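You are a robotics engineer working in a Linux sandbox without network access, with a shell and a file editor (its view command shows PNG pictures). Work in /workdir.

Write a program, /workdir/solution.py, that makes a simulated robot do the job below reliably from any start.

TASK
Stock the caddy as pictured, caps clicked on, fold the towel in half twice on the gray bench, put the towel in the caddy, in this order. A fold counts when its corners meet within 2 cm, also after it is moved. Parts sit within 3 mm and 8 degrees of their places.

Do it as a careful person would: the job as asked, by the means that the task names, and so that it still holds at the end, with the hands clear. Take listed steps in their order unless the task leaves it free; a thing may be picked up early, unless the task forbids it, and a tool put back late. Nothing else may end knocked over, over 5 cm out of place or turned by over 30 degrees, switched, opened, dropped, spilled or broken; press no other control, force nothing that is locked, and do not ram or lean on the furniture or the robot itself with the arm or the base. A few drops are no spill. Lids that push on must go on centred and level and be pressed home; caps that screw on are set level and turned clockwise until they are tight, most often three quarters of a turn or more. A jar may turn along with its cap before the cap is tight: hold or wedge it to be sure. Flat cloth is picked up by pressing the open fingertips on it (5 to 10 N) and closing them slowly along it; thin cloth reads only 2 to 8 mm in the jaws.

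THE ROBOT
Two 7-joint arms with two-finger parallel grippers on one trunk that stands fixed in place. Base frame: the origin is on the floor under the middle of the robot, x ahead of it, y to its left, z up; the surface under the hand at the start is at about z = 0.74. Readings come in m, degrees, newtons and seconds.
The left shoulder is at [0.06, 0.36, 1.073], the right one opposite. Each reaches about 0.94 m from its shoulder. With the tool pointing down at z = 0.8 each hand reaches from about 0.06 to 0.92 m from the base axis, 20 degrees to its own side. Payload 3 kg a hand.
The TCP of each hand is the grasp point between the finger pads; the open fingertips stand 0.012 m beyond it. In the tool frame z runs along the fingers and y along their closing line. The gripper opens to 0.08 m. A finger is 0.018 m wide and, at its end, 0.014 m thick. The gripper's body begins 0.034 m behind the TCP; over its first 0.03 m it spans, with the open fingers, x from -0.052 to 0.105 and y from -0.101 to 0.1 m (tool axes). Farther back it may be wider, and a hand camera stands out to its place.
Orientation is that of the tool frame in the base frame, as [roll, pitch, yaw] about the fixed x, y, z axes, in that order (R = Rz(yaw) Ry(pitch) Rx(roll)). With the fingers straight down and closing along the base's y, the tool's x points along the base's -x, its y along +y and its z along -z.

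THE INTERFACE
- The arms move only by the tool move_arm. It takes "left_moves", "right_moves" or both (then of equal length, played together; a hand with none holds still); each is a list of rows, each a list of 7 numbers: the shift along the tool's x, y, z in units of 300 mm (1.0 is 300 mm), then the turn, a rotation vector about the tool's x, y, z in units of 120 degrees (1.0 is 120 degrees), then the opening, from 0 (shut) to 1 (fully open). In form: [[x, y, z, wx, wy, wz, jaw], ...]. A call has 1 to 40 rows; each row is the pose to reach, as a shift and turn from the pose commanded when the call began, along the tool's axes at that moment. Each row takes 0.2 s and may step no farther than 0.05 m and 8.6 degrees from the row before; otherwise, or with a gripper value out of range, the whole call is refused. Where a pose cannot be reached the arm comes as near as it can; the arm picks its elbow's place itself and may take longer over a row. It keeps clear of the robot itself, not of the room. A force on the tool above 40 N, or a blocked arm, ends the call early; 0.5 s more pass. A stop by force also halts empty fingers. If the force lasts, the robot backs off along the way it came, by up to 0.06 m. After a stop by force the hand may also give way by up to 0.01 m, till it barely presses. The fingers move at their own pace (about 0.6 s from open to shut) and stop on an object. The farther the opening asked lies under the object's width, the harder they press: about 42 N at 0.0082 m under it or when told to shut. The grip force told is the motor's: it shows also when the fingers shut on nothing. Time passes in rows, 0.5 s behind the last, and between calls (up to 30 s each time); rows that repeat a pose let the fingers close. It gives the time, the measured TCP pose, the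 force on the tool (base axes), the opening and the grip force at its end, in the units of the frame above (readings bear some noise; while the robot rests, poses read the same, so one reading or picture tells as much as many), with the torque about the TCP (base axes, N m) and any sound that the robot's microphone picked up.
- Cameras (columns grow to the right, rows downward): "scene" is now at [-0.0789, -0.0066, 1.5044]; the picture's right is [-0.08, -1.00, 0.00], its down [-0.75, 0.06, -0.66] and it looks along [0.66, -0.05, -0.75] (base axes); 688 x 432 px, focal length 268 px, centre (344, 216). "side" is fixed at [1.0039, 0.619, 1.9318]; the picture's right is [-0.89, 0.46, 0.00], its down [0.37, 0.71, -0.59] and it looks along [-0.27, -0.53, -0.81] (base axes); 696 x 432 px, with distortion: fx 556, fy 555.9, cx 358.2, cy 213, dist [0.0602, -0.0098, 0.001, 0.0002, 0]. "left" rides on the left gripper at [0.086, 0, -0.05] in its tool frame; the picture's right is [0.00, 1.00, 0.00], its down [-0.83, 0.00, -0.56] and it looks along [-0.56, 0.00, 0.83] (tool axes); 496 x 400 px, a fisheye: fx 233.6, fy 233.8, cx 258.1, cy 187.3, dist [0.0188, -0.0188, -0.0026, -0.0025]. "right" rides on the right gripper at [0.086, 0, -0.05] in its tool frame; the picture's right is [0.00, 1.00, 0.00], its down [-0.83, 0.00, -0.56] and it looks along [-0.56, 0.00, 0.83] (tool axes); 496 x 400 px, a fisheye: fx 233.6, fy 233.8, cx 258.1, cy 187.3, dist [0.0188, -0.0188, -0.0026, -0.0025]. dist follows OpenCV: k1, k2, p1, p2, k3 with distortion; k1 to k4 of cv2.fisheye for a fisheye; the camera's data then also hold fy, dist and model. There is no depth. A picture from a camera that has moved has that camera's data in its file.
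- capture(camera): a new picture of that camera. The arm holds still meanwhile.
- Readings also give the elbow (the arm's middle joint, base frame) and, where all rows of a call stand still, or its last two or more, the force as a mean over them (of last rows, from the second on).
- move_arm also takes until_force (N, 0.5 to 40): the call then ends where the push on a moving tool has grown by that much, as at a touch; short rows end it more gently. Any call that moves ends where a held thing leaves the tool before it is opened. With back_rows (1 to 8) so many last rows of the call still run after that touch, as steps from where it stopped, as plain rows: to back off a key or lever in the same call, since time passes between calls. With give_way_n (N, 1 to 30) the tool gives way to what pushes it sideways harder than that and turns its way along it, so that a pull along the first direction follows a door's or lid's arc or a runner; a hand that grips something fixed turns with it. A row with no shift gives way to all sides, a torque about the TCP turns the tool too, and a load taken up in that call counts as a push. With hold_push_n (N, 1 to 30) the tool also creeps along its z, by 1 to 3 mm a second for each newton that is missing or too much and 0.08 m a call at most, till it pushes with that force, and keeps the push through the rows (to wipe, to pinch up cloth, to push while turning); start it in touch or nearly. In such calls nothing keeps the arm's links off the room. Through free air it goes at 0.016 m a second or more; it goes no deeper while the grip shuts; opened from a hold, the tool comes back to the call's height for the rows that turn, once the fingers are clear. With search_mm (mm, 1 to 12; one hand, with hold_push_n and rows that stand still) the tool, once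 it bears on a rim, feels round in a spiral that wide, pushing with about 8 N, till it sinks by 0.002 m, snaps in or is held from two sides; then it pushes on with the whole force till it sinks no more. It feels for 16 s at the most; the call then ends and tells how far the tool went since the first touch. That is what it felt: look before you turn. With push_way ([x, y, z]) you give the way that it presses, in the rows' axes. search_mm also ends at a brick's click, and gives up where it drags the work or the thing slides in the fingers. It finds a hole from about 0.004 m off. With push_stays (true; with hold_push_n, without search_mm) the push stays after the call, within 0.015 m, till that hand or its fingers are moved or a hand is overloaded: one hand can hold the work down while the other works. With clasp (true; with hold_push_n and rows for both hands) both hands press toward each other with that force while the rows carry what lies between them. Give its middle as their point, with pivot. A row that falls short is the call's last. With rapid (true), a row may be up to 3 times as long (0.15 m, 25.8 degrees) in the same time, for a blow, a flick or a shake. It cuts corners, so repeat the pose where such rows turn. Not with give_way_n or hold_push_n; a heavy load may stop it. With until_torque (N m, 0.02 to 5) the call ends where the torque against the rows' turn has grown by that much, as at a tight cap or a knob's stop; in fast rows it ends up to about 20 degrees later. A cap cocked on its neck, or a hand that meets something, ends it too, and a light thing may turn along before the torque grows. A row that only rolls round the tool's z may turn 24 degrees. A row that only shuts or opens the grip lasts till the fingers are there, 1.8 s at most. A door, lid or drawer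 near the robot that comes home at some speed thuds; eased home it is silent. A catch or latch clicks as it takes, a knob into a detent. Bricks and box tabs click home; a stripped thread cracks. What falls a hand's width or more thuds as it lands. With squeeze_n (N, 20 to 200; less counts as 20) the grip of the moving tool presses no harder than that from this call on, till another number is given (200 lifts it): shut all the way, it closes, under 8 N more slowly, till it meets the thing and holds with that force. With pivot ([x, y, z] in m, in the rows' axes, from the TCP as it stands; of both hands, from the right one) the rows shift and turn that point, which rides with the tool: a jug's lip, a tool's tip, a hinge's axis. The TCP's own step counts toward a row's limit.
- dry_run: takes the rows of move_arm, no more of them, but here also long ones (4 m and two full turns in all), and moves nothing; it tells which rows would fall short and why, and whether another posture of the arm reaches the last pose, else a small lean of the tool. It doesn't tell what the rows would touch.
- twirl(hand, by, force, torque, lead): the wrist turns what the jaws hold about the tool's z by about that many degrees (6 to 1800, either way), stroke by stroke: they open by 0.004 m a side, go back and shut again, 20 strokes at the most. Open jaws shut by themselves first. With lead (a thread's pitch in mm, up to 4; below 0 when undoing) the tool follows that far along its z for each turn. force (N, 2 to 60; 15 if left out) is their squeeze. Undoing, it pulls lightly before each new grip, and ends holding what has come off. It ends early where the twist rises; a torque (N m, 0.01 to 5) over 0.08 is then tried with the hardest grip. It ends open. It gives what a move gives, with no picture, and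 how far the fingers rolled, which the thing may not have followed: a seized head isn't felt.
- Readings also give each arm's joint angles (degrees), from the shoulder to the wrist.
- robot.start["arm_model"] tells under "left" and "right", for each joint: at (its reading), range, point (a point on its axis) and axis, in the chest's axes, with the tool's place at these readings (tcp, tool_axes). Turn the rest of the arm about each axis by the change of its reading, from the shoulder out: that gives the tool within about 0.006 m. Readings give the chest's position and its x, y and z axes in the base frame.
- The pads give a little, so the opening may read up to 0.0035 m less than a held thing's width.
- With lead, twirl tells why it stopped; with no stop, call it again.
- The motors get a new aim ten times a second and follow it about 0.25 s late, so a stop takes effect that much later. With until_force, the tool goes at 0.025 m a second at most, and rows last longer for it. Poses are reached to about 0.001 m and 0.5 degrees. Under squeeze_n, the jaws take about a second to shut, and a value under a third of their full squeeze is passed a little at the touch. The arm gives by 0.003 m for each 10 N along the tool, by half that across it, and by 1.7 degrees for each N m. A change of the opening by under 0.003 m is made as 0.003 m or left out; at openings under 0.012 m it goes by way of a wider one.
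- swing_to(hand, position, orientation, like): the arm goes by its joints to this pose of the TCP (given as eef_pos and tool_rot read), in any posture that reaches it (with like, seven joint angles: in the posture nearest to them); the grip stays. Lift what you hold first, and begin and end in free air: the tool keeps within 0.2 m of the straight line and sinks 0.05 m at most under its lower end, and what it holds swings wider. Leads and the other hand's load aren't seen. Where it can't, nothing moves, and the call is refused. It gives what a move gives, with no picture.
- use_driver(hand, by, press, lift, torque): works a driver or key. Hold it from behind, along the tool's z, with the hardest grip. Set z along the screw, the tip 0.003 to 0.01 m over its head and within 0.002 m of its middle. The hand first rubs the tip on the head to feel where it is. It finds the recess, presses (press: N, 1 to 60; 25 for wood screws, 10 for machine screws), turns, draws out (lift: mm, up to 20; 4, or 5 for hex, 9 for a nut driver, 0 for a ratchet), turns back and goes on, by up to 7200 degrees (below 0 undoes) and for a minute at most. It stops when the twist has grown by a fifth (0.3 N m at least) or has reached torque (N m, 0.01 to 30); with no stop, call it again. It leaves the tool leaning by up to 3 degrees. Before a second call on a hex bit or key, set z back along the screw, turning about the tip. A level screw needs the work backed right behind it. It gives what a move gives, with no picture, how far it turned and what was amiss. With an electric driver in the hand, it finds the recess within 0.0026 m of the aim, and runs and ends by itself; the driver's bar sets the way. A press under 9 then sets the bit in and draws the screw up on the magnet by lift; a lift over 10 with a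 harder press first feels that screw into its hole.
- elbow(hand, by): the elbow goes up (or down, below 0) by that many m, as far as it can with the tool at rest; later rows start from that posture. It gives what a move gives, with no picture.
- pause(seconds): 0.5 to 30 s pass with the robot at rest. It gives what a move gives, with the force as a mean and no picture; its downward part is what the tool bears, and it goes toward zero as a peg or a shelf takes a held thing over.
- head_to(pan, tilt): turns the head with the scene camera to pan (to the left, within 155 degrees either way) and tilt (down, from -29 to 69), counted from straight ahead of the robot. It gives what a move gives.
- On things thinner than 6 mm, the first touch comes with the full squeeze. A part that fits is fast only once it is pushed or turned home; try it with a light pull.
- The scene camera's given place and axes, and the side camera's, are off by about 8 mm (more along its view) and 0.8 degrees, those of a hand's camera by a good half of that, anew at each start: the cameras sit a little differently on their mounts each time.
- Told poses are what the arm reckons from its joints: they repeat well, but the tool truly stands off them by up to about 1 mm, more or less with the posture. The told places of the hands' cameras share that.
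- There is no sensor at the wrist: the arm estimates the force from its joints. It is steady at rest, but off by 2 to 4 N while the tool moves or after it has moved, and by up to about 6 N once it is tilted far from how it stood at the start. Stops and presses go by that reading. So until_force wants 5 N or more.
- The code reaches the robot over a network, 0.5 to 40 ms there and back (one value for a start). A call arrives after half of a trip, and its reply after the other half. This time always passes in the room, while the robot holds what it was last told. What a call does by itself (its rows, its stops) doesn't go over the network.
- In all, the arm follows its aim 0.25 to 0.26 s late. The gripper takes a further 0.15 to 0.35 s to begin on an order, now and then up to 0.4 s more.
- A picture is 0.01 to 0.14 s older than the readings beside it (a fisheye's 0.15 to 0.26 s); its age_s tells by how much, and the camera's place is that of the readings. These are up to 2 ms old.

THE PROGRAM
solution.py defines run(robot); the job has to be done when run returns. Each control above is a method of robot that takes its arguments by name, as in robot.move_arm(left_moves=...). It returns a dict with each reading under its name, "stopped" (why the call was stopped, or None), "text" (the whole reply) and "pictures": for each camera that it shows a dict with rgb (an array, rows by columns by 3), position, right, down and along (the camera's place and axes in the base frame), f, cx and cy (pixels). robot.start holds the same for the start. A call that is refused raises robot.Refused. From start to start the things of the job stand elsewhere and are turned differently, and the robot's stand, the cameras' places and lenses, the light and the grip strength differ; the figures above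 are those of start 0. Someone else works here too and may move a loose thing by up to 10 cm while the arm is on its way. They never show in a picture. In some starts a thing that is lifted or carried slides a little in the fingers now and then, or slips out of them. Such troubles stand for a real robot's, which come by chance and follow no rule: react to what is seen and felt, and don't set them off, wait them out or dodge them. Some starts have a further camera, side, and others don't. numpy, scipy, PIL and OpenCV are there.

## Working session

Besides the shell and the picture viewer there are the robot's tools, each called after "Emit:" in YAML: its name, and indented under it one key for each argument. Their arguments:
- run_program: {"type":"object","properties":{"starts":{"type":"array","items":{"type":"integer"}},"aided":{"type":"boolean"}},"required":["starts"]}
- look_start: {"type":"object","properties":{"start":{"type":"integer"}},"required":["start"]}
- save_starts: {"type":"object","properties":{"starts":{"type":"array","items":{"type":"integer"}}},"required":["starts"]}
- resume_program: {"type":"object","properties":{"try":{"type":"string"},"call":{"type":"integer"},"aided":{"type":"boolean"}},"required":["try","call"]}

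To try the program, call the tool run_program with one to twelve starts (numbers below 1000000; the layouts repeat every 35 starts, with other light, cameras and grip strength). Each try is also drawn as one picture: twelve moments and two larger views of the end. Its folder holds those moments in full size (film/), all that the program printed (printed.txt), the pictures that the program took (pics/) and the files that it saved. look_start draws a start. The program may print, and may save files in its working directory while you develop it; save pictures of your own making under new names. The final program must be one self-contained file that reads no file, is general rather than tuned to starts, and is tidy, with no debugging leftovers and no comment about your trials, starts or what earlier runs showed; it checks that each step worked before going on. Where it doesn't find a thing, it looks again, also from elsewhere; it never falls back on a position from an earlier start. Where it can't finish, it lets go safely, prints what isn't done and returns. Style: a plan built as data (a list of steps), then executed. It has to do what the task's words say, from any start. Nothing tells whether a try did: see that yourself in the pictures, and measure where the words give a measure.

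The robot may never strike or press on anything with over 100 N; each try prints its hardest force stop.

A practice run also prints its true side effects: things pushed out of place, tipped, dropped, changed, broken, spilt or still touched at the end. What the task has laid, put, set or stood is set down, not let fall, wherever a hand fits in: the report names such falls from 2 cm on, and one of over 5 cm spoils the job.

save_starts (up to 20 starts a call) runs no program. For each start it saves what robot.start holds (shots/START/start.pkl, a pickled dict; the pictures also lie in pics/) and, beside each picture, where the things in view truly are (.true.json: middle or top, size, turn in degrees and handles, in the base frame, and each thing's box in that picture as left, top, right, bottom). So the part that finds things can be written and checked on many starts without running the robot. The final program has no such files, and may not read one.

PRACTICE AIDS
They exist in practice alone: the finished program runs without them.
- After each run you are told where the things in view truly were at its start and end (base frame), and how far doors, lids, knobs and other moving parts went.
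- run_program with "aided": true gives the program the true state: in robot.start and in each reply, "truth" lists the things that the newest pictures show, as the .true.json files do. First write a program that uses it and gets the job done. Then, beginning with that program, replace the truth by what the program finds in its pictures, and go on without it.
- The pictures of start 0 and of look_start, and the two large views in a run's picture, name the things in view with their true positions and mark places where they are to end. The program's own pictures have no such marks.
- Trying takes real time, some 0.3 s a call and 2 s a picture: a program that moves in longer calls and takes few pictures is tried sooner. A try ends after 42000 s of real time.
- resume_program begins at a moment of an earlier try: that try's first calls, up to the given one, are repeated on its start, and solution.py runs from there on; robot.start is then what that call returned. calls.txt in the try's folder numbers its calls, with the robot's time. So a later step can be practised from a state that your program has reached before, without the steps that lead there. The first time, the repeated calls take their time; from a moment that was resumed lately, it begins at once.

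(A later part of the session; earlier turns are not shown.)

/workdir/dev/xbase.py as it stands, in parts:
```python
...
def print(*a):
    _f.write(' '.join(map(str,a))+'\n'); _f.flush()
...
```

View /workdir/runs/097_start1246/film.png

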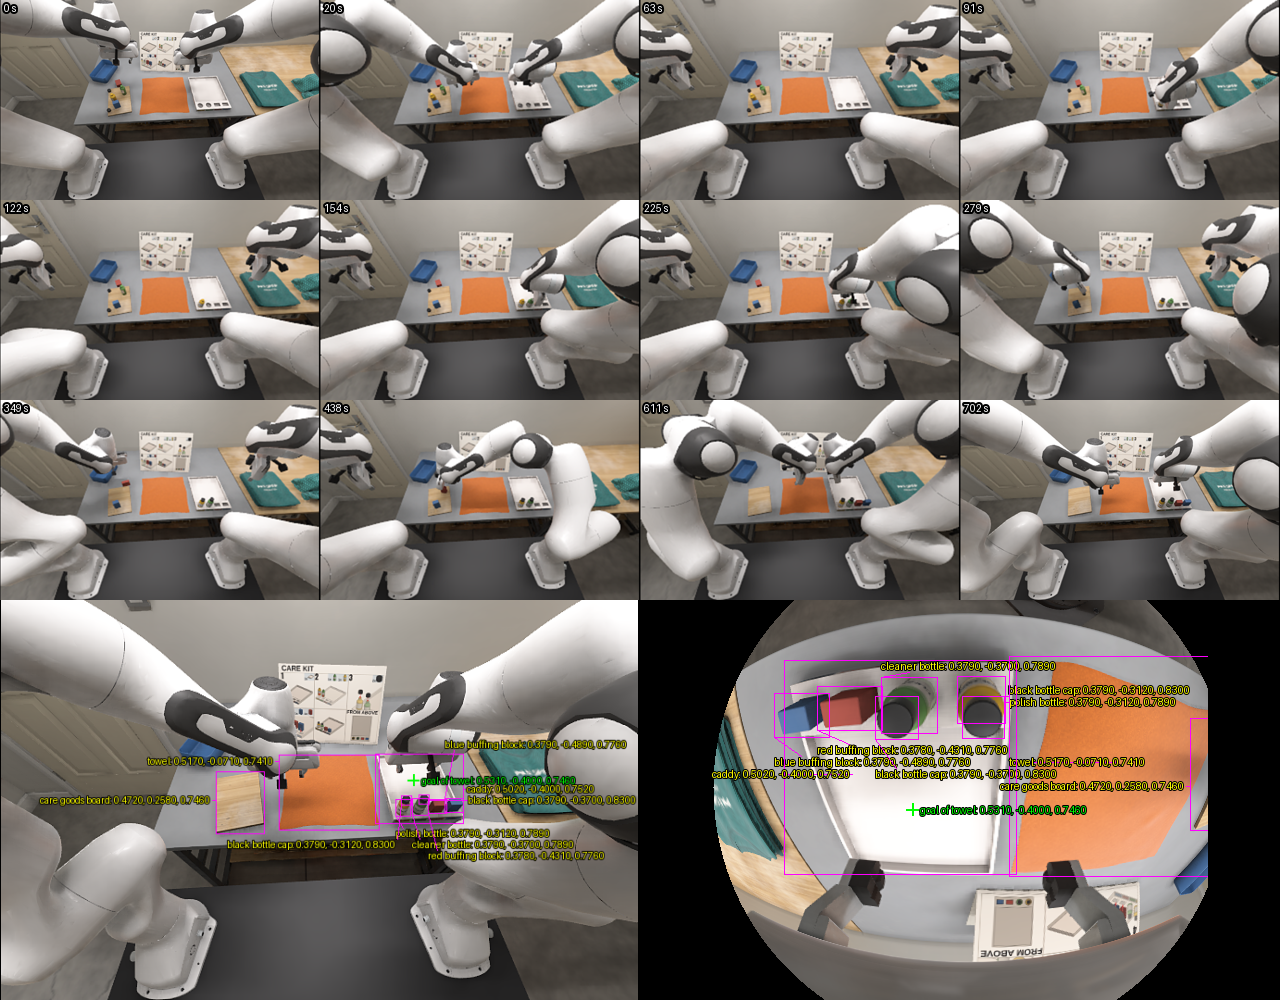

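```bash
cd /workdir && cat src/d_motion.py; cat dev/full.sh dev/mk2.sh dev/again.sh; wc -l dev/spy.py dev/state.py dev/litall.py; cat dev/spy.py
```

```text
# ---------------------------------------------------------------- motion

class Trouble(Exception):
    """A step cannot go on as planned."""


class Body:
    """Both arms, driven by poses in the base frame and openings in metres."""

    def __init__(self, robot):
        self.robot = robot
        self.reply = robot.start
        self.arms = {h: Arm(robot.start, h) for h in HANDS}
        self.jaw = {h: min(self.width(h), OPEN) for h in HANDS}
        self.mount = {h: np.zeros(6) for h in HANDS}
        self.clicked = False

    def tcp(self, hand):
        rot = Rotation.from_euler("xyz", self.reply[hand + "_tool_rot"], degrees=True)
        return pose(self.reply[hand + "_eef_pos"], rot.as_matrix())

    def joints(self, hand):
        return np.radians(self.reply[hand + "_joint angles"])

    def width(self, hand):
        return self.reply[hand + "_gripper_width"]

    def force(self, hand):
        return np.array(self.reply[hand + "_force"])

    def rows(self, hand, path, jaws):
        steps = inverse(self.tcp(hand)) @ np.array(path)
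        spins = Rotation.from_matrix(steps[:, :3, :3]).as_rotvec(degrees=True)
        return np.column_stack([steps[:, :3, 3] / 0.3, spins / 120, np.clip(jaws, 0, OPEN) / OPEN]).tolist()

    def play(self, paths, jaws, **options):
        """Runs one row for each pose, till one falls short; tells why it was stopped, if it was."""
        for first in range(0, len(jaws), 40):
            part, moves = slice(first, first + 40), {}
            for hand, path in paths.items():
                grip = [self.jaw[hand] if j is None else j for j in jaws[part]]
                moves[hand + "_moves"] = self.rows(hand, path[part], grip)
                self.jaw[hand] = grip[-1]
            self.reply = self.robot.move_arm(**moves, **options)
            self.clicked |= "snap" in self.reply.get("heard", "")
            if self.reply["stopped"] or "out of reach" in self.reply["text"]:
                break
        return self.reply["stopped"]

    def forecast(self, paths):
        """What the robot says of the paths, without moving."""
        moves = {hand + "_moves": self.rows(hand, path, [0.06] * len(path)) for hand, path in paths.items()}
        return self.robot.dry_run(**moves)["text"]

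    def could_follow(self, paths):
        """Whether the hands could travel to their paths and follow them together."""
        paths = {hand: self.route(hand, path[0], 0.95)[1:] + path[1:] for hand, path in paths.items()}
        return "fall short" not in self.forecast(paths)

    def move(self, goals, jaw=None, step=0.04, rows=1, **options):
        """Takes each hand through its pose or poses, the hands in step."""
        legs = {h: [self.tcp(h), *np.reshape(g, (-1, 4, 4))] for h, g in goals.items()}
        paths = {h: [] for h in goals}
        for ends in zip(*(zip(leg, leg[1:]) for leg in legs.values())):
            count = max(max(norm(b[:3, 3] - a[:3, 3]) / step, (a[2, 3] - b[2, 3]) / 0.022,
                            angle_between(a, b) / 7.5, rows) for a, b in ends)
            for hand, (a, b) in zip(goals, ends):
                paths[hand] += [blend(a, b, s) for s in np.linspace(0, 1, int(np.ceil(count)) + 1)[1:]]
        return self.play(paths, [jaw] * len(paths[hand]), **options)

    def shift(self, hands, by, **options):
        return self.move({h: shifted(self.tcp(h), by) for h in hands}, **options)

    def route(self, hand, goal, height):
        """Up to the height, across and down, turning the way that the joints would."""
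        arm, start, now = self.arms[hand], self.tcp(hand), self.joints(hand)
        a, b = (at_height(t[:3, 3], max(t[2, 3], height)) for t in (start, goal))
        shares = np.linspace(0, 1, 4)
        rots = arm.forward(now + shares[:, None] * (arm.solve(goal)[0] - now))[0]
        rots[0], rots[-1] = start[:3, :3], goal[:3, :3]
        return [arm.eased(pose(a + (b - a) * s, rot)) for s, rot in zip(shares, rots)] + [goal]

    def travel(self, goals, height=0.0, jaw=None):
        """A move through free air that has to arrive."""
        stopped = self.move({h: self.route(h, g, height) for h, g in goals.items()}, jaw)
        if stopped:
            raise Trouble(stopped)
        for hand, goal in goals.items():
            if not self.is_at(hand, goal):
                self.unwind(hand, goal)

    def is_at(self, hand, goal):
        return norm(self.tcp(hand)[:3, 3] - goal[:3, 3]) < 0.008 and angle_between(self.tcp(hand), goal) < 3

    def rise(self, hand, height):
        """Raises the hand; where it does not get there, it first turns the wrist's joints off their ends."""
        arm = self.arms[hand]
        for margin in 0, 0.3, 0.3:
            place, q = self.tcp(hand)[:3, 3], self.joints(hand)
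            if place[2] < height - 0.01:
                q[4:] = np.clip(q, arm.low + margin, arm.high - margin)[4:]
                rot = arm.forward(q[None])[0][0]
                path = [pose(place + 0.01 * Z, rot), arm.eased(pose(at_height(place, height), rot))]
                self.move({hand: path}, step=0.025)

    def twist(self, hand):
        """By how many degrees the shoulder is off the plain elbow-up posture."""
        return np.degrees(abs(self.joints(hand) - self.arms[hand].solve(self.tcp(hand))[0][0])[:3].max())

    def unwind(self, hand, goal):
        """Reaches the goal from above by a swing into an elbow-up posture."""
        self.rise(hand, 0.97)
        high = self.arms[hand].eased(shifted(goal, Z * max(0.97 - goal[2, 3], 0)))
        try:
            self.reply = self.robot.swing_to(
                hand=hand, position=high[:3, 3].tolist(), like=np.degrees(self.arms[hand].solve(high)[0][0]).tolist(),
                orientation=Rotation.from_matrix(goal[:3, :3]).as_euler("xyz", degrees=True).tolist())
        except self.robot.Refused as refusal:
            raise Trouble(f"the {hand} hand cannot get there: {refusal}") from None
        forearm = self.arms[hand].forward(self.joints(hand)[None])[3][0, 3:5]
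        if forearm[:, 2].min() - high[2, 3] + goal[2, 3] < BENCH + 0.12:
            raise Trouble(f"the {hand} forearm would come down on the bench")
        if self.move({hand: goal}) or not self.is_at(hand, goal):
            raise Trouble(f"the {hand} hand fell short")

    def lower_elbow(self, hand):
        self.reply = self.robot.elbow(hand=hand, by=-0.03)

    def rest(self):
        self.reply = self.robot.pause(seconds=0.5)

    def look(self, hand):
        """A picture of the hand's camera, taken once the arm has come to rest."""
        self.rest()
        picture = self.robot.capture(camera=hand)["pictures"][hand]
        return View(picture, hand, self.tcp(hand), self.width(hand)).corrected(self.mount[hand])
/workdir/dev/mk2.sh <<'F'
def trial(r): _run(r)
F
#!/bin/bash
# builds solution.py from src + dev harness + stdin (def trial(robot))
cd /workdir; cat src/*.py dev/spy.py > solution.py; cat >> solution.py
cat >> solution.py <<'F'
def run(robot):
    spy=Spy(robot); SPY.append(spy); t=time.process_time()
    try: trial(spy)
    except Exception: log(traceback.format_exc()[-900:])
    log('R',start_no(),*REC); log('END calls',len(spy.calls),'cpu %.0f'%(time.process_time()-t),'MB',__import__('resource').getrusage(0).ru_maxrss//1024); spy.save()
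F
python -c "import ast;ast.parse(open('/workdir/solution.py').read())"
#!/bin/bash
# second fold from a resumed moment after the first; $1 = last plan step
(python dev/litall.py; cat; cat <<'E'
def trial(r):
    w=stored(r); w.cloth.middle=w.scene.middle+.07*Y; w.cloth.along=heading(12); w.see_towel(.004)
    k=[s[0] for s in PLAN].index('fold it in half again')
    list(itertools.dropwhile(lambda step:carry_out(w,*step),PLAN[k:k+UPTO]))
E
) | dev/mk2.sh
  126 dev/spy.py
   20 dev/state.py
    8 dev/litall.py
  154 total


# ---- dev harness
import pickle, time, traceback, os, builtins, sys
np.set_printoptions(precision=4,suppress=True,linewidth=200)
_f=open('log.txt','w')
def log(*a):
    _f.write(' '.join(map(str,a))+'\n'); _f.flush()
def mm(v): return np.round(np.array(v)*1000,1).tolist()
def start_no():
    try: return int(os.getcwd().split('start')[-1].split('_')[0])
    except Exception: return -1
def _strip(r):
    r=dict(r)
    if r.get('pictures'): r['pictures']={k:{**{a:b for a,b in p.items() if a!='rgb'},'png':cv2.imencode('.png',np.asarray(p['rgb']))[1]} for k,p in r['pictures'].items()}
    return r
class Spy:
    def __init__(s,robot):
        s.r=robot; s.start=robot.start; s.Refused=robot.Refused; s.calls=[('start',{},_strip(robot.start))]; s.truth=robot.start.get('truth')
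    def __getattr__(s,name):
        def f(**kw):
            try: r=getattr(s.r,name)(**kw)
            except s.Refused as e:
                s.calls.append((name,kw,str(e))); log('  #%d REFUSED'%(len(s.calls)-1),name,str(e)[:200]); raise
            s.calls.append((name,kw,_strip(r)))
            if r.get('truth'): s.truth=r['truth']
            ex=[l for l in r['text'].split('\n') if l and not l.startswith(('time','left_','right_','chest','head','truth')) and 'joints allow' not in l and not l.startswith('stops so far')] if name not in('capture','dry_run') else []
            if ex: log('  #%d t%.0f'%(len(s.calls)-1,r.get('time',0)),name,' | '.join(ex).replace('the commanded pose now lies on the row\'s line, as far along as the tool got','').replace('the force on the tool changed by as much as was asked','TOUCH').replace('; the commanded pose is now the measured one','')[:260])
            return r
        return f
    def save(s): pickle.dump(s.calls,open('calls.pkl','wb'))
TRUE={'polish bottle':'polish bottle','cleaner bottle':'cleaner bottle','red block':'red buffing block','blue block':'blue buffing block','first cap':'black bottle cap','second cap':'black bottle cap','caddy':'caddy','board':'care goods board','tub':'towel tub','towel':'towel'}
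SPY=[]
def truth_of(name,p):
    T=[t for t in (SPY[0].truth or []) if t['name']==TRUE[name] and 'centre' in t]
    return min(T,key=lambda t:norm(np.array(t['centre'])-p)) if T else None
def err(name,P):
    if P is None: return name+' None'
    t=truth_of(name,P[:3,3])
    if t is None: return name+' (no truth)'
    return '%s e%s t%.0f/%s'%(name,str(mm(P[:3,3]-t['centre'])).replace(' ',''),tilt_of(P),t.get('tilt'))+(' y%.0f'%wrap(bearing(P[:3,0])-t['yaw']+90) if 'bottle' in name and tilt_of(P)<20 else '')
_refine=refine; LAST=[]
def refine(shape,colour,views,guess,slack,*a,**k):
    P,q=_refine(shape,colour,views,guess,slack,*a,**k); LAST[:]=[P,q,guess]
    caller=sys._getframe(1).f_code.co_name
    if caller in('pick','insert','check_seat','press_cap','follow_caddy'):
        name={'yellow':'polish bottle','green':'cleaner bottle','red':'red block','blue':'blue block','black':'first cap','white':'caddy'}[colour]
        log('    #%d'%(len(SPY[0].calls)-1),caller,'q%.2f'%q,'d'+str(mm(P[:3,3]-guess[:3,3])).replace(' ',''),'%.1f°'%angle_between(P,guess),err(name,P))
    return P,q
def after(cls,name,fn):
    f=getattr(cls,name)
    def g(self,*a,**k):
        r=f(self,*a,**k); fn(self,r,*a,**k); return r
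    g.real=name; setattr(cls,name,g)
def now(j): return '#%d t%.0f'%(len(SPY[0].calls)-1,j.body.reply['time'])
after(Lookout,'survey',lambda j,r:log(now(j),'SURVEY',' | '.join(err(t.name,t.place)+('±%d'%t.doubt if t.kind is BOTTLE else '') for t in j.scene.goods+[j.scene.caddy,j.scene.tub])))
after(Lookout,'look_around',lambda j,r,t,h:log(now(j),'  around',err(t.name,t.place),'±%d'%t.doubt))
after(Stocker,'next_carry',lambda j,r,t,s,bold:log(now(j),'PLAN none') if r[0] is None else log(now(j),'PLAN',r[0].thing.name,r[0].hand,'LAST' if r[1].__name__=='<lambda>' else r[1].__name__,'lean %.0f>%.0f'%(180-tilt_of(r[0].thing.place@r[0].reach),180-tilt_of(r[0].goal@r[0].grasp)),'goal tilt %.0f'%tilt_of(r[0].goal),'open %.0f'%((r[0].opening-r[0].width)*1000),'at',mm(r[0].grasp[:3,3])))
after(Stocker,'let_go',lambda j,r:log(now(j),'  let go'))
_inf=in_fingers
def in_fingers(shape,view,guess):
    P,q=_inf(shape,view,guess); name=JOB[0].held.thing.name
    log('    #%d'%(len(SPY[0].calls)-1),'grip g%.2f'%q,'d'+str(mm((P[:3,3]-guess[:3,3])@view.tool[:3,:3])).replace(' ',''),'%.1f°'%angle_between(P,guess),'guess',err(name,guess).split(' ',2)[2],'w',view.opening)
    return P,q
JOB=[]; LIMIT=[800]
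_fi=Stocker.feel_in
def feel_in(j,home,depth):
    n=len(SPY[0].calls); r=_fi(j,home,depth); k=sum(c[1].get('until_force')==6 for c in SPY[0].calls[n:]); p=sum('hold_push_n' in c[1] for c in SPY[0].calls[n:])
    if k>1 or p or not r: log(now(j),'PROBES',k,'push',p,r,'high %.1f'%((j.body.tcp('right')[2,3]-home[2,3])*1000))
    return r
Stocker.feel_in=feel_in
_lt=label_turn
def label_turn(P,v):
    r=_lt(P,v)
    if sys._getframe(1).f_code.co_name=='check_seat': log('    LABEL',r if r is None else '%.1f'%r,'true',[t['yaw']+90 for t in SPY[0].truth or [] if 'bottle' in t['name'] and 'cap' not in t['name'] and norm(np.array(t['centre'])-P[:3,3])<.02])
    return r
after(Lookout,'__init__',lambda j,r,rb:JOB.append(j))
_run=run
_print=print
def print(*a): _print(*a); log(now(JOB[0]),'TROUBLE' if a[0]!='Done.' else '',*a)
def _lim(j,r):
    if len(SPY[0].calls)>LIMIT[0]: raise RuntimeError('dev limit')
after(Stocker,'look_again',_lim)
def corners_true():
    t=[t for t in (SPY[0].r.capture(camera='scene').get('truth') or []) if t['name']=='towel']
    if not t and 'side' in SPY[0].start['pictures']: t=[t for t in (SPY[0].r.capture(camera='side').get('truth') or []) if t['name']=='towel']
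    if not t: t=[t for t in (SPY[0].r.capture(camera='right').get('truth') or []) if t['name']=='towel']
    return np.array(t[0]['own_corners']) if t else None
REC=[]
REF=[]
def note_(j,tag):
    if not SPY[0].truth: return
    w=','.join('%.1f'%(j.body.width(h)*1000) for h in HANDS if j.body.width(h)<.02)
    if tag in SKIP: return REC.append(tag+' w'+w)
    C=corners_true()
    if C is None: return REC.append(tag+'?')
    u=j.cloth.along; e=right_of(u); d=lambda i:'%.0f,%.0f'%((C[i]-C[1])@u*1000,(C[i]-C[1])@e*1000)
    if tag[0]=='=': REF[:]=[C[1]]; return
    b='b%.0f,%.0f '%((C[1]-REF[0])@u*1000,(C[1]-REF[0])@e*1000) if tag in('pinch','held','open','swept','mid') else ''
    if tag in('pinch','held','mid'): return REC.append('%s[%sw%s]'%(tag,b,w))
    mx=max(norm(C[i]-C[k]) for i,k in itertools.combinations(range(4),2))
    REC.append('%s[%s%s %s %s z%.0f,%.0f M%.0f]'%(tag,b,d(0),d(3),d(2),*((C[[0,3],2]-C[1,2])*1000),mx*1000))
SKIP={'grip','in'}
Folder.note_=note_
def saw(j,c,h=0):
    t=[t for t in SPY[0].truth or [] if t['name']=='towel']; s=''
    if t:
        C=np.array(t[0]['own_corners']); s=' '.join('%.0f,%.0f'%tuple((p-C[norm(C-p).argmin()])[:2]*1000) for p in c.corners if norm(C-p).min()<.03)
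    log(now(j),'  towel',mm(norm(np.roll(c.corners,-1,0)-c.corners)),'misfit %.0f'%(1000*min(c.misfit(z) for z in(SHEET,STRIP,PACKET))),'dir %.0f'%bearing(c.along),s)
after(Folder,'see_towel',saw)
after(Folder,'strip_place',lambda j,r:REC.append('strip%s@%.0f'%(mm((r[0]-j.scene.middle)[:2]),bearing(r[1]))))
after(Folder,'creep',lambda j,r,*a:REC.append('creep%.0f'%(r*1000)))
def f1(j,r):
    if not SPY[0].truth: return
    C=corners_true(); u=j.cloth.along; e=right_of(u); REC.append('f1[%s]'%' '.join('%.0f,%.0f'%((C[a]-C[b])@u*1000,(C[a]-C[b])@e*1000) for a,b in((3,0),(2,1))))
after(Folder,'fold_once',f1)
PLAN=[(w,getattr(Folder,f.__name__ if f.__name__!='g' else f.real),*a) for w,f,*a in PLAN]
LAY={22:(.47,-.27),32:(.47,-.22),8:(.47,-.17),28:(.47,-.17),13:(.47,-.12),18:(.47,-.12),33:(.47,-.07),12:(.52,-.27),24:(.52,-.27),1:(.52,-.22),6:(.52,-.22),16:(.52,-.22),31:(.52,-.22),17:(.52,-.12),21:(.52,-.07),30:(.52,-.07),23:(.57,-.27),25:(.57,-.27),4:(.57,-.22),19:(.57,-.22),26:(.57,-.22),27:(.57,-.22),2:(.57,-.17),5:(.57,-.17),9:(.57,-.17),10:(.57,-.17),14:(.57,-.17),20:(.57,-.07),7:(.62,-.12),11:(.62,-.12),15:(.62,-.12),3:(.67,-.17),34:(.67,-.17),0:(.67,-.12),29:(.67,-.07)}
def resumed(r,no,first):
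    w=Folder(r); S=w.scene; S.middle=np.array([*LAY[no%35],BENCH]); S.towel.place=pose(S.middle+.001*Z,UPRIGHT)
    S.caddy.place=pose(S.middle+(-.018,-.33,.012),UPRIGHT)
    for t,b in zip(S.goods,(None,None,S.goods[0],S.goods[1],None,None)):
        t.place=w.seat_of(t,b); t.seat=inverse(S.caddy.place)@t.place
    for h in HANDS: w.body.rise(h,.93)
    w.survey(); k=[s[0] for s in PLAN].index(first)
    undone=list(itertools.dropwhile(lambda step:carry_out(w,*step),PLAN[k:])); print('Not done' if undone else 'Done.')
```

```bash
cd /workdir && cat src/g_cloth.py; cat dev/state.py dev/litall.py; cat > solution.py <<'P'
def run(robot):
    s = robot.start
    print({k: s[k] for k in s if k.startswith('right') or k in ('stopped', 'time', 'heard')})
    print(s['text'][:400])
    robot.pause(seconds=0.5)
    robot.capture(camera='right')
P
```

```text
# ---------------------------------------------------------------- the towel

SHEET, STRIP, PACKET = (0.342, 0.342), (0.346, 0.166), (0.172, 0.168)
HOLD = 0.136
ONE_LAYER, TWO_LAYERS = 0.0012, 0.003


class Outline:
    """The towel from above; its corners are the near right, far right, far left and near left one along a way."""

    def __init__(self, rim, way):
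        angle = cv2.minAreaRect(rim[:, :2].astype(np.float32))[2]
        along = heading(bearing(way) + wrap(angle - bearing(way), 90))
        diagonals = [a * along + b * right_of(along) for a, b in ((-1, 1), (1, 1), (1, -1), (-1, -1))]
        self.rim, self.along = rim, along
        self.corners = np.array([rim[np.argsort(rim @ diagonal)[-3:]].mean(0) for diagonal in diagonals])
        self.middle = self.corners.mean(0)
        self.sides = np.roll(self.corners, -1, 0) - self.corners
        self.spine = level(self.sides[1] - self.sides[3])

    def off(self, points):
        """How far each point lies from the outline's straight sides."""
        return abs(np.max([(points - corner) @ right_of(unit(side))
                           for corner, side in zip(self.corners, self.sides)], 0))

    def misfit(self, size):
        """How far the towel is from a rectangle of that length and width."""
        return max(abs(norm(self.sides) - np.tile(size, 2)).max(), np.percentile(self.off(self.rim), 98))

    def fits(self, size):
        return self.misfit(size) < 0.028


def over(point, z, camera, lean=(0, 0, 0)):
    """Fingers down over a point, the camera toward one side, the wrist leaning by lean (degrees, as a vector)."""
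    return pose(at_height(point, z), turn(np.cross(Z, lean), 1) @ down(bearing(-camera)))


def right_of(way):
    return np.cross(way, Z)


def by_hand(pairs):
    return {hand: [pair[hand] for pair in pairs] for hand in pairs[0]}


def on_spine(middle, z, along, lean=0):
    """Both hands on the line of the first fold, the left one ahead, their wrists leaning to its left."""
    return {hand: over(middle + SIDE[hand] * HOLD * along, z, SIDE[hand] * along, -lean * right_of(along))
            for hand in HANDS}


def swinging(sheet, middle, along, share):
    """The hands on their way with the hanging towel, from over where it lay to where laying begins."""
    way = heading(bearing(sheet.spine) + share * (bearing(along) - bearing(sheet.spine)))
    point = sheet.middle + share * (middle + 0.129 * right_of(along) - sheet.middle)
    return on_spine(point, 0.935 - 0.01 * share, way, 35 * share ** 2)


def laying(middle, along, share):
    """The hands on their way as they draw the hanging towel out into a strip with that middle."""
    sunk = min(share / 0.81, 1)
    height = 0.925 - 0.15 * sunk + 0.07 * max(share - 1, 0)
    return on_spine(middle + (0.129 - 0.19 * share) * right_of(along), height, along, 35 - 20 * sunk)


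def across_strip(edge, z, along, lean=0, apart=0.0, left_higher=0.0):
    """Both hands across the strip from a point of its open edge, their wrists leaning along it."""
    out = right_of(along)
    return {"right": over(edge - (0.024 - apart) * out, z, out, lean * along),
            "left": over(edge - (0.121 + apart) * out - 0.0075 * along, z + left_higher, -out, lean * along - 18 * out)}


def second_fold(near, far):
    """The hands' poses, stage by stage, for laying the strip's open far corner on the near one."""
    along = level(far - near)
    start, end = far - 0.047 * along, near + 0.054 * along + 0.007 * right_of(along)
    return {
        "hover": [across_strip(far - 0.05 * along, 0.9, along, 3, apart=0.05)],
        "descend": [across_strip(far - 0.0195 * along, z, along, 3, apart) for z, apart in ((0.84, 0.015), (0.77, 0))],
        "carry": [across_strip(start + (end - start) * (1 - np.cos(np.pi * s)) / 2,
                               0.755 + 0.017 * s + 0.35 * norm(end - start) * np.sin(np.pi * s), along, -10 * s)
                  for s in np.linspace(0, 1, 17)[1:]],
        "open": [across_strip(end - 0.025 * s * along, 0.772, along, 10 * s - 10) for s in np.linspace(0, 1, 7)],
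        "sweep": [across_strip(end - (0.025 + 0.05 * s) * along, 0.772 - 0.008 * min(2 * s, 1), along,
                               left_higher=0.01 * min(2 * s, 1)) for s in np.linspace(0, 1, 8)[1:]],
        "leave": [across_strip(end + ahead * along, z, along, apart=apart)
                  for ahead, z, apart in ((-0.075, 0.78, 0), (-0.04, 0.8, 0), (0.03, 0.84, 0.01), (0.12, 0.9, 0.05))]}


class Folder(Stocker):
    """Folds the towel and lays it in the caddy."""

    def __init__(self, robot):
        super().__init__(robot)
        self.cloth = None
        self.bites = itertools.count(0.012, 0.007)

    def see_towel(self, height=0.002):
        """Takes the towel's outline from two sides, at about that height over the bench."""
        near, way = (self.scene.middle, X) if self.cloth is None else (self.cloth.middle, self.cloth.along)
        for yaws in (45, 135), (0, 90, 170):
            views = [self.unhidden(self.look_at("right", at_height(near, BENCH), yaw, 22, 0.3)) for yaw in yaws]
            rim = np.vstack([view.on_plane(view.outline("orange")[0], BENCH + height) for view in views])
            if len(rim) > 200:
                self.cloth = Outline(rim, way)
                if norm((self.cloth.middle - near)[:2]) < 0.05:
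                    return self.cloth
                near = self.cloth.middle
        raise Trouble("the towel is not in sight")

    def expect(self, middle, along):
        self.cloth.middle, self.cloth.along = middle, along

    def approach(self, goals, jaw, slack):
        """Brings the hands over the towel and makes sure that it still lies where it was seen, within the slack."""
        self.go(goals, jaw)
        view = self.unhidden(self.body.look("right"))
        rim = view.on_plane(view.outline("orange")[0], self.cloth.middle[2])
        if len(rim) < 20 or np.percentile(self.cloth.off(rim[norm(rim - view.eye) < 0.3]), 80) > slack:
            raise Trouble("the towel is not where it was")

    def run(self, pairs, step):
        """Takes the hands through the poses; where an arm falls a little short, they go on with the next."""
        while pairs:
            stopped = self.body.move(by_hand(pairs), step=step)
            gaps = [max(norm((self.body.tcp(hand) - goal)[:3, 3]) for hand, goal in pair.items()) for pair in pairs]
            if stopped or min(gaps) > 0.035:
                raise Trouble(stopped or "the hands fall short")
            pairs = pairs[np.argmin(gaps) + 1:]

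    def touch_down(self, hand):
        """Lowers the fingertips onto the towel; a touch that is felt too high up has to be felt again."""
        for _ in range(4):
            tool = self.body.tcp(hand)
            if not self.body.move({hand: shifted(tool, (BENCH + 0.002 - tool[2, 3]) * Z)}, step=0.002, until_force=5):
                break
            tip = self.body.tcp(hand)[:3, 3]
            if tip[2] - self.scene.ground(tip) < 0.0195 or tool[2, 3] - tip[2] < 0.002:
                return
        raise Trouble(f"the {hand} hand does not feel the towel")

    def pinch(self, force, drift=np.zeros(3)):
        """Shuts both hands slowly along the cloth; with a drift, one finger stays put and the other comes that way."""
        body = self.body
        opening = body.jaw["left"]
        jaws = [*np.linspace(opening, 0.012, 12)[1:], 0, 0, 0, 0]
        ways = [drift * (opening - max(jaw, 0.003)) / 2 for jaw in [opening] + jaws[:-1]]
        paths = {hand: [shifted(body.tcp(hand), way) for way in ways] for hand in HANDS}
        if body.play(paths, jaws, hold_push_n=force, squeeze_n=200):
            body.move({hand: pose(at_height(path[-1][:3, 3], body.tcp(hand)[2, 3]), path[-1][:3, :3])
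                       for hand, path in paths.items()}, jaw=0, rows=4, hold_push_n=force)

    def check_pinch(self, hands, least):
        if min(self.body.width(hand) for hand in hands) < least:
            raise Trouble("the towel is not in the grip")

    def press(self, hand, tool, force, jaw, rows):
        """Presses the fingertips on the towel, straight under the tool's pose."""
        self.make_way(hand)
        self.go({hand: tool}, jaw)
        self.touch_down(hand)
        self.body.move({hand: self.body.tcp(hand)}, rows=rows, hold_push_n=force)

    def slide(self, start, goal, angle, jaw, stances):
        """Slides the towel under the fingertips from a point to the goal, and turns it by the angle.

        Each stance is a hand, and by how many degrees its wrist may lean toward the shoulder."""
        body, scene, options = self.body, self.scene, []
        for hand, lean in stances:
            inward = level(body.arms[hand].base - start)
            paths = np.array([[over(start + (goal - start) * s, BENCH + 0.018, heading(yaw + angle * s), lean * inward)
                               for s in np.linspace(0, 1, 5)] for yaw in range(0, 360, 10)])
            room, q = scene.room(hand, paths.reshape(-1, 4, 4))
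            roll = body.arms[hand].roll(q).reshape(-1, 5)
            gap = gap_to(hand_parts(0, OPEN)[3:], paths.reshape(-1, 4, 4), scene.obstacles())
            ease = (np.clip(room, None, np.minimum(1500 * gap, 25)).reshape(-1, 5).min(1) - abs(roll).max(1) / 10
                    - 100 * (abs(np.diff(roll)).max(1) > 120) - lean / 2)
            options.append((ease.max(), hand, paths[ease.argmax()]))
        _, hand, path = max(options, key=lambda option: option[0])
        self.press(hand, shifted(path[0], 0.03 * Z), 5.5, jaw, 3)
        path[:, 2, 3] = body.tcp(hand)[2, 3]
        body.move({hand: path[1:]}, rows=max(3, abs(angle) / 20), step=0.01, hold_push_n=5.5)
        body.shift([hand], 0.07 * Z, step=0.015)

    def slide_packet(self, goal, angle):
        self.slide(self.cloth.middle, goal, angle, OPEN, [("right", 0)])
        self.expect(goal, turn(Z, angle) @ self.cloth.along)

    def spread(self):
        """Draws the towel out by its corners till it lies flat, about where it lay at first."""
        diagonals = np.array([(-1, -1, 0), (1, -1, 0), (1, 1, 0), (-1, 1, 0)])
        for slack in np.linspace(0.007, 0.018, 9):
            sheet = self.see_towel()
            ways = (self.scene.middle + diagonals * SHEET[0] / 2 - sheet.corners) * (1, 1, 0)
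            flat = norm(sheet.sides).min() > SHEET[0] - slack and sheet.misfit(SHEET) < 0.009 + slack
            if flat and norm(ways).max() < 0.05 and ways[:, 0].max() < 0.03:
                return sheet
            corner = np.argmax(np.sum(ways * diagonals, 1))
            start = sheet.corners[corner] + 0.045 * level(sheet.middle - sheet.corners[corner])
            self.slide(start, start + ways[corner] + 0.003 * diagonals[corner], 0, 0, itertools.product(HANDS, (0, 20)))
        raise Trouble("the towel does not lie flat")

    def strip_place(self):
        """Where the strip is best laid, and along which way, for both folds to be in reach and clear of everything."""
        scene, sheet = self.scene, self.cloth
        options = [(scene.middle + (x, y, 0), heading(angle)) for angle in range(-5, 36, 5)
                   for x in np.arange(-0.07, 0.041, 0.01) for y in np.arange(0, 0.121, 0.02)]
        points = scene.obstacles()
        feet, tall = spatial.cKDTree(points[:, :2]), points[:, 2] > BOARD_TOP + 0.002

        def first_fold(middle, along):
            return [swinging(sheet, middle, along, share) for share in (0.75, 1)] + [laying(middle, along, 1.15)]

        def can_fold_again(edge, along):
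            stages = second_fold(edge - 0.175 * along, edge + 0.175 * along)
            way = stages["hover"] + stages["descend"] + stages["carry"] + stages["sweep"][-1:]
            return self.body.could_follow(by_hand(way))

        pairs, costs = [], []
        for middle, along in options:
            out = right_of(along)
            pairs += first_fold(middle, along) + [
                across_strip(middle + 0.083 * out + ahead * along, z, along, lean)
                for ahead, z, lean in ((0.157, 0.757, 3), (0.12, 0.758, 0), (-0.12, 0.772, -10), (-0.195, 0.764, 0))]
            swept = middle + 0.02 * out + subdivided(rectangle(0.35, 0.21), 0.01) @ [along, out]
            closed, opened = (scene.middle[0] - 0.212 - (middle - 0.172 * along + side * out)[0]
                              for side in (-0.083, 0.083))
            cramp = ramp(norm((pairs[-1]["right"][:3, 3] - scene.arms["right"].base)[:2]), 0.3, 0.22)
            costs.append(5 * ramp(feet.query(swept[:, :2])[0].min(), 0.03, 0.005) ** 2 + (max(closed, 0) / 0.035) ** 2
                         + 8 * ramp(opened, -0.015, 0.015) ** 2 + cramp + abs(bearing(along) - 5) / 40)
        for hand, tools in by_hand(pairs).items():
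            tools = np.array(tools)
            gaps = [gap_to(hand_parts(0, 0.075), tools, points[part]) for part in (tall, ~tall)]
            room, behind, gap, low_gap = np.reshape([scene.room(hand, tools)[0], scene.leaflet_room(tools), *gaps],
                                                    (4, len(options), -1)).min(2)
            costs = costs + (2 * ramp(room, 20, 0) ** 2 + np.maximum(-room, 0) / 5 + 10 * ramp(gap, 0.025, 0) ** 2
                             + 5 * ramp(low_gap, 0.01, 0.004) + np.maximum(0.012 - behind, 0) * 500)
        taking = [on_spine(sheet.middle, BENCH + 0.015, sheet.spine)]
        for errors in [0.014 * heading(angle) for angle in range(225, 585, 90)] + [0], [0]:
            for middle, along in (options[i] for i in np.argsort(costs)[:60]):
                if (all(can_fold_again(middle + 0.083 * right_of(along) + error, along) for error in errors)
                        and self.body.could_follow(by_hand(taking + first_fold(middle, along)))):
                    return middle, along
        return options[np.argmin(costs)]

    def fold_once(self):
        """Lifts the towel by its middle line, so that it hangs in half, and draws it out into a strip."""
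        if self.cloth is not None and self.cloth.fits(STRIP):
            return
        sheet = self.spread()
        for hand in HANDS:
            self.park(hand, twist=5)
        middle, along = self.strip_place()
        self.approach(on_spine(sheet.middle, BENCH + 0.1, sheet.spine), 0.045, 0.015)
        self.run([on_spine(sheet.middle, BENCH + 0.022, sheet.spine)], 0.02)
        for hand in HANDS:
            self.touch_down(hand)
        self.pinch(6)
        self.check_pinch(HANDS, ONE_LAYER)
        self.run([swinging(sheet, middle, along, 0)], 0.02)
        self.check_pinch(HANDS, ONE_LAYER)
        self.run([swinging(sheet, middle, along, s) for s in np.linspace(0, 1, 9)[1:]], 0.02)
        self.expect(middle, along)
        self.run([laying(middle, along, s) for s in np.linspace(0, 1, 13)[1:]], 0.025)
        self.body.play(by_hand([laying(middle, along, s) for s in np.linspace(1, 1.16, 7)[1:]]),
                       np.linspace(0, OPEN, 7)[1:])
        self.run([on_spine(middle - 0.1 * right_of(along), 0.855, along)], 0.02)
        if not self.see_towel(0.004).fits(STRIP):
            raise Trouble("the towel is not folded in half")

    def creep(self, corner, along):
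        """How far the strip's end by this corner has moved along since the outline was taken."""
        view, ends = self.body.look("right"), []
        for rim in self.cloth.rim, view.on_plane(view.outline("orange")[0], self.cloth.middle[2]):
            ahead, inward = (rim - corner) @ along, (corner - rim) @ right_of(along)
            ends.append(ahead[(abs(ahead) < 0.03) & (abs(inward - 0.02) < 0.015)])
        return np.median(ends[1]) - np.median(ends[0]) if min(map(len, ends)) > 5 else 0.0

    def part_arms(self, pairs, along):
        """Lowers the right elbow, which takes it outward, while the poses would leave little room between the arms."""
        paths = by_hand(pairs)
        trials = [{**paths, "left": [shifted(tool, closer * right_of(along)) for tool in paths["left"]]}
                  for closer in (0, 0.006, 0.012)]
        for _ in range(2):
            if any("other arm" in self.body.forecast(trial) for trial in trials):
                self.body.lower_elbow("right")

    def lay_over(self, pairs):
        """Ends the carry of the second fold; where the arms are held up, it goes back and tries in another posture."""
        try:
            self.run(pairs, 0.02)
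        except Trouble:
            self.run(pairs[:1], 0.02)
            self.body.lower_elbow("right")
            self.run(pairs[1:], 0.02)

    def fold_again(self):
        """Pinches up the strip's far end with both hands and lays it on the near end."""
        body, strip = self.body, self.cloth
        if strip.fits(PACKET):
            return
        if not strip.fits(STRIP):
            raise Trouble("the towel does not lie folded in half")
        near, far = strip.corners[:2]
        along, stages = level(far - near), second_fold(near, far)
        for hand in HANDS:
            self.park(hand, twist=5)
        self.approach(stages["hover"][0], 0.058, 0.02)
        self.part_arms(stages["descend"] + stages["carry"] + stages["sweep"][-1:], along)
        self.run(stages["descend"], 0.011)
        self.note_('=before')
        for hand in HANDS:
            self.touch_down(hand)
        self.pinch(10, -along)
        self.note_('pinch')
        self.check_pinch(HANDS, TWO_LAYERS)
        self.run(stages["carry"][:10], 0.02)
        near = near + along * self.creep(near, along)
        self.note_('mid')
        stages = second_fold(near, far)
        self.part_arms(stages["carry"][10:] + stages["open"] + stages["sweep"], along)
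        self.lay_over(stages["carry"][10:])
        self.expect(near + 0.085 * (along - right_of(along)), along)
        self.note_('held')
        body.play(by_hand(stages["open"]), [*np.linspace(0, 0.05, 7)[1:], 0.05])
        self.note_('open')
        body.play(by_hand(stages["sweep"]), [0.05] * len(stages["sweep"]))
        self.run(stages["leave"], 0.03)
        self.note_('swept')
        if not self.see_towel(0.007).fits(PACKET):
            raise Trouble("the towel is not folded in four")

    def smooth(self):
        """Strokes the top layer out toward the open corner, and presses that flat."""
        corner, along = self.cloth.corners[0], self.cloth.along
        out = right_of(along)
        self.make_way("right")
        self.go({"right": over(corner + 0.11 * along - 0.025 * out, BENCH + 0.045, out)}, 0)
        for z in 0.762, 0.7595:
            self.run([{"right": over(corner + ahead * along - 0.025 * out, height, out)}
                      for ahead, height in ((0.11, 0.785), (0.1, z), (0.0, z), (0.0, 0.785))], 0.012)
            self.note_('iron')
        self.press("right", over(corner + 0.01 * along - 0.016 * out, BENCH + 0.045, out), 10, 0, 5)
        self.body.shift(["right"], 0.06 * Z, step=0.02)
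        self.see_towel(0.006)
        self.note_('flap')

    def bay(self):
        """The middle of the caddy's bay, and the caddy's way ahead and to the right."""
        ahead = level(self.scene.caddy.place[:3, 0])
        return apply(self.scene.caddy.place, BAY), ahead, right_of(ahead)

    def in_bay(self):
        return np.all(abs(apply(inverse(self.scene.caddy.place), self.cloth.corners) - BAY)[:, :2] < BAY_SIZE / 2)

    def line_up(self):
        """Slides the folded towel next to the caddy, with its closed corner ahead."""
        bay, _, inward = self.bay()
        for attempt in range(3):
            goal = bay - 0.26 * inward
            angle = 60 - (bearing(self.cloth.corners[2] - self.cloth.middle) - bearing(inward) + 60) % 360
            if norm((self.cloth.middle - goal)[:2]) < 0.02 and abs(angle) < 12:
                return
            self.slide_packet(goal, angle)
            self.see_towel(0.006)
            self.note_('slid')
        raise Trouble("the towel does not slide to the caddy")

    def draw_in(self):
        """Draws the folded towel by its closed corner over the caddy's rim; each new try takes more of the corner."""
        body, rim = self.body, self.cloth.rim
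        bay, ahead, inward = self.bay()
        if norm((self.cloth.middle - bay)[:2]) < 0.05:
            return
        depth = (rim - bay) @ inward
        chord = (rim[abs(depth - depth.max() + 0.02) < 0.004] - bay) @ ahead
        line = bay + ahead * (chord.min() + chord.max()) / 2
        tip = line + np.sort(depth)[-3] * inward
        self.approach({"right": over(tip - 0.012 * inward, BENCH + 0.13, inward)}, OPEN, 0.025)
        grip = tip - next(self.bites) * inward
        self.run([{"right": over(grip, BENCH + 0.035, inward)}], 0.02)
        self.touch_down("right")
        jaws = [*np.linspace(OPEN, 0.012, 8), 0, 0, 0, 0]
        body.play({"right": [shifted(body.tcp("right"), 0.0008 * Z)] * len(jaws)}, jaws, squeeze_n=200)
        self.check_pinch(["right"], ONE_LAYER)
        self.note_('grip')
        last = bay + 0.08 * inward + 0.04 * ahead
        path = [(grip + 0.015 * inward, 0.795, 0), (line - 0.03 * inward, 0.795, 10),
                (0.4 * (line - 0.03 * inward) + 0.6 * last, 0.795, 20)]
        path = [stage for stage in path if (stage[0] - grip) @ inward > 0] + [(last, 0.772, 20)]
        self.run([{"right": over(point, z, turn(Z, yaw) @ inward, 15 * turn(Z, yaw) @ inward)}
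                  for point, z, yaw in path], 0.012)
        self.note_('in')
        body.move({"right": body.tcp("right")}, jaw=0.06, rows=4)
        body.move({"right": over(last, 0.86, turn(Z, 20) @ inward)}, step=0.015)
        self.expect(bay, turn(Z, 20) @ self.cloth.along)
        self.see_towel(0.014)
        self.note_('rel')
        if norm((self.cloth.middle - bay)[:2]) > 0.05:
            raise Trouble("the towel has not come along")

    def square_up(self):
        """Turns and slides the towel till it lies flat within the bay."""
        bay, ahead, _ = self.bay()
        self.slide_packet(bay, wrap(bearing(ahead) - bearing(self.cloth.along) - 15, 90) + 15)
        self.see_towel(0.012)
        self.note_('END')
        if not (self.cloth.fits(PACKET) and self.in_bay()):
            raise Trouble("the towel does not lie folded in the bay")

    def free_hands(self):
        """Lays down any cloth in the fingers, too."""
        body = self.body
        hands = [hand for hand in HANDS if self.cloth is not None and body.jaw[hand] < 0.01]
        if hands:
            body.shift(hands, Z * min(BENCH + 0.04 - min(body.tcp(hand)[2, 3] for hand in hands), 0), step=0.01)
            body.shift(hands, np.zeros(3), jaw=0.058, rows=4)
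        super().free_hands()

    def look_again(self):
        if self.cloth is None:
            super().look_again()
        else:
            self.see_towel(0.005)

    def note_(self, tag):
        pass
# prints a literal of the worker's state after a call of a run: python dev/state.py 089/1247 304
exec(open('/workdir/dev/replay.py').read())
import io,contextlib
with contextlib.redirect_stdout(io.StringIO()):
    Replay.__getattr0__=Replay.__getattr__
    def ga(s,name):
        f=Replay.__getattr0__(s,name)
        def g(**kw):
            while s.i<s.upto and s.C[s.i+1][0]=='capture' and (name!='capture' or s.C[s.i+1][1]!=kw): s.i+=1
            return f(**kw)
        return g
    Replay.__getattr__=ga
    w,r=replay(sys.argv[1],int(sys.argv[2]))
S=w.scene; L=lambda a:None if a is None else np.round(a,5).tolist()
print('STATE=',{'middle':L(S.middle),'things':{t.name:(L(t.place),L(t.seat)) for t in (S.towel,S.caddy,S.board,S.tub,S.leaflet,*S.goods)},'rim':w.cloth and L(w.cloth.rim),'along':w.cloth and L(w.cloth.along),'mount':{h:L(m) for h,m in w.body.mount.items()},'jaw':{h:float(j) for h,j in w.body.jaw.items()},'at':r.i})
print('''def restored(r):
    d=STATE; w=Folder(r); S=w.scene; S.middle=np.array(d['middle']); A=lambda a:None if a is None else np.array(a)
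    for t in (S.towel,S.caddy,S.board,S.tub,S.leaflet,*S.goods): t.place,t.seat=map(A,d['things'][t.name])
    if d['rim']: w.cloth=Outline(A(d['rim']),A(d['along']))
    w.body.mount={h:A(m) for h,m in d['mount'].items()}; w.body.jaw=dict(d['jaw']); return w''')
import pickle,sys,numpy as np
D=pickle.load(open('/workdir/dev/scenes.pkl','rb'))
print('STORED=',{k:{'middle':np.round(d['middle'],4).tolist(),'corners':np.round(d['corners'],4).tolist(),'places':{k:None if v is None else np.round(v,5).tolist() for k,v in d['places'].items()}} for k,d in D.items()})
print('''def stored(r):
    d=STORED[start_no()%35]; w=Folder(r); S=w.scene; S.middle=np.array(d['middle'])
    for t in (S.towel,S.caddy,S.board,S.tub,S.leaflet,*S.goods): t.place=None if d['places'][t.name] is None else np.array(d['places'][t.name])
    for t,b in zip(S.goods,(None,None,S.goods[0],S.goods[1],None,None)): t.place=w.seat_of(t,b); t.seat=inverse(S.caddy.place)@t.place
    c=np.array(d['corners']); w.cloth=Outline(subdivided(np.vstack([c,c[:1]]),.003),X); return w''')
```

Emit:
resume_program:
  try: "097_start1246"
  call: 363

```text
start 1246: the program ran to its end; ended at 586 s after 2 calls; force stops 0; side effects: none; picture: runs/098_start1246/film.png
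truly, at the start (base frame, m): polish bottle middle [0.456, 0.285, 0.795], turned -171.0 degrees; cleaner bottle middle [0.526, 0.227, 0.795], turned -155.0 degrees; red buffing block middle [0.635, 0.286, 0.752], turned 112.0 degrees; blue buffing block middle [0.41, 0.26, 0.782], turned 111.0 degrees; black bottle cap middle [0.555, 0.343, 0.76], turned 122.0 degrees; black bottle cap middle [0.38, 0.314, 0.76], turned 120.0 degrees; towel middle [0.517, -0.071, 0.741], its own corners [[0.343, 0.109, 0.741], [0.342, -0.233, 0.741], [0.683, -0.243, 0.741], [0.684, 0.1, 0.741]], 100% lying open; gray bench top [0.697, -0.07, 0.74], turned 90.0 degrees; caddy top [0.531, -0.4, 0.746], turned -90.0 degrees; care goods board middle [0.472, 0.258, 0.746], turned -81.0 degrees; caddy middle [0.502, -0.4, 0.752], turned -90.0 degrees; care kit leaflet middle [0.855, -0.105, 0.873], turned -97.0 degrees; towel tub middle [0.767, 0.415, 0.77], turned -107.0 degrees
truly, at the end (base frame, m): polish bottle middle [0.379, -0.312, 0.789], turned -90.0 degrees; cleaner bottle middle [0.379, -0.37, 0.789], turned -90.0 degrees; red buffing block middle [0.378, -0.431, 0.776], turned -90.0 degrees; blue buffing block middle [0.379, -0.489, 0.776], turned 90.0 degrees; black bottle cap middle [0.379, -0.312, 0.83], turned -43.0 degrees; black bottle cap middle [0.379, -0.37, 0.83], turned 38.0 degrees; towel middle [0.517, -0.071, 0.741], its own corners [[0.344, 0.108, 0.741], [0.342, -0.234, 0.741], [0.683, -0.243, 0.741], [0.682, 0.101, 0.741]], 100% lying open; gray bench top [0.697, -0.07, 0.74], turned 90.0 degrees; caddy top [0.531, -0.4, 0.746], turned -90.0 degrees; caddy middle [0.502, -0.4, 0.752], turned -90.0 degrees; care goods board middle [0.472, 0.258, 0.746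], turned -81.0 degrees
{'stopped': None, 'time': 585.5, 'right_eef_pos': [0.3803, -0.5008, 1.0503], 'right_tool_rot': [-180.0, 0.2, -119.9], 'right_force': [-0.9, 0.8, -0.1], 'right_wrist_torque': [-0.13, 0.05, 0.11], 'right_gripper_width': 0.08, 'right_gripper_force': 0.1, 'right_joint angles': [-29.9, -34.7, 5.8, 154.8, 4.0, 59.8, -87.2], 'right_elbow': [-0.0329, -0.2969, 1.38], "right joints allow a turn about the tool's z of": [260.0, -180.0]}
time: 585.5
left_eef_pos: [0.3795, 0.4998, 1.0507]
left_tool_rot: [-179.7, -0.1, 120.0]
left_force: [1.7, -0.5, -1.5]
left_wrist_torque: [-0.05, 0.23, -0.17]
left_gripper_width: 0.0798
left_gripper_force: 0.1
left_joint angles: [-22.3, -34.5, -1.3, 154.7, -0.9, 60.1, -82.9]
left_elbow: [-0.044, 0.32, 1.38]
right_eef_pos: [0.3803, -0.5008, 1.0503]
right_tool_rot: [-180.0, 0.2, -119.9]
right_force:
```

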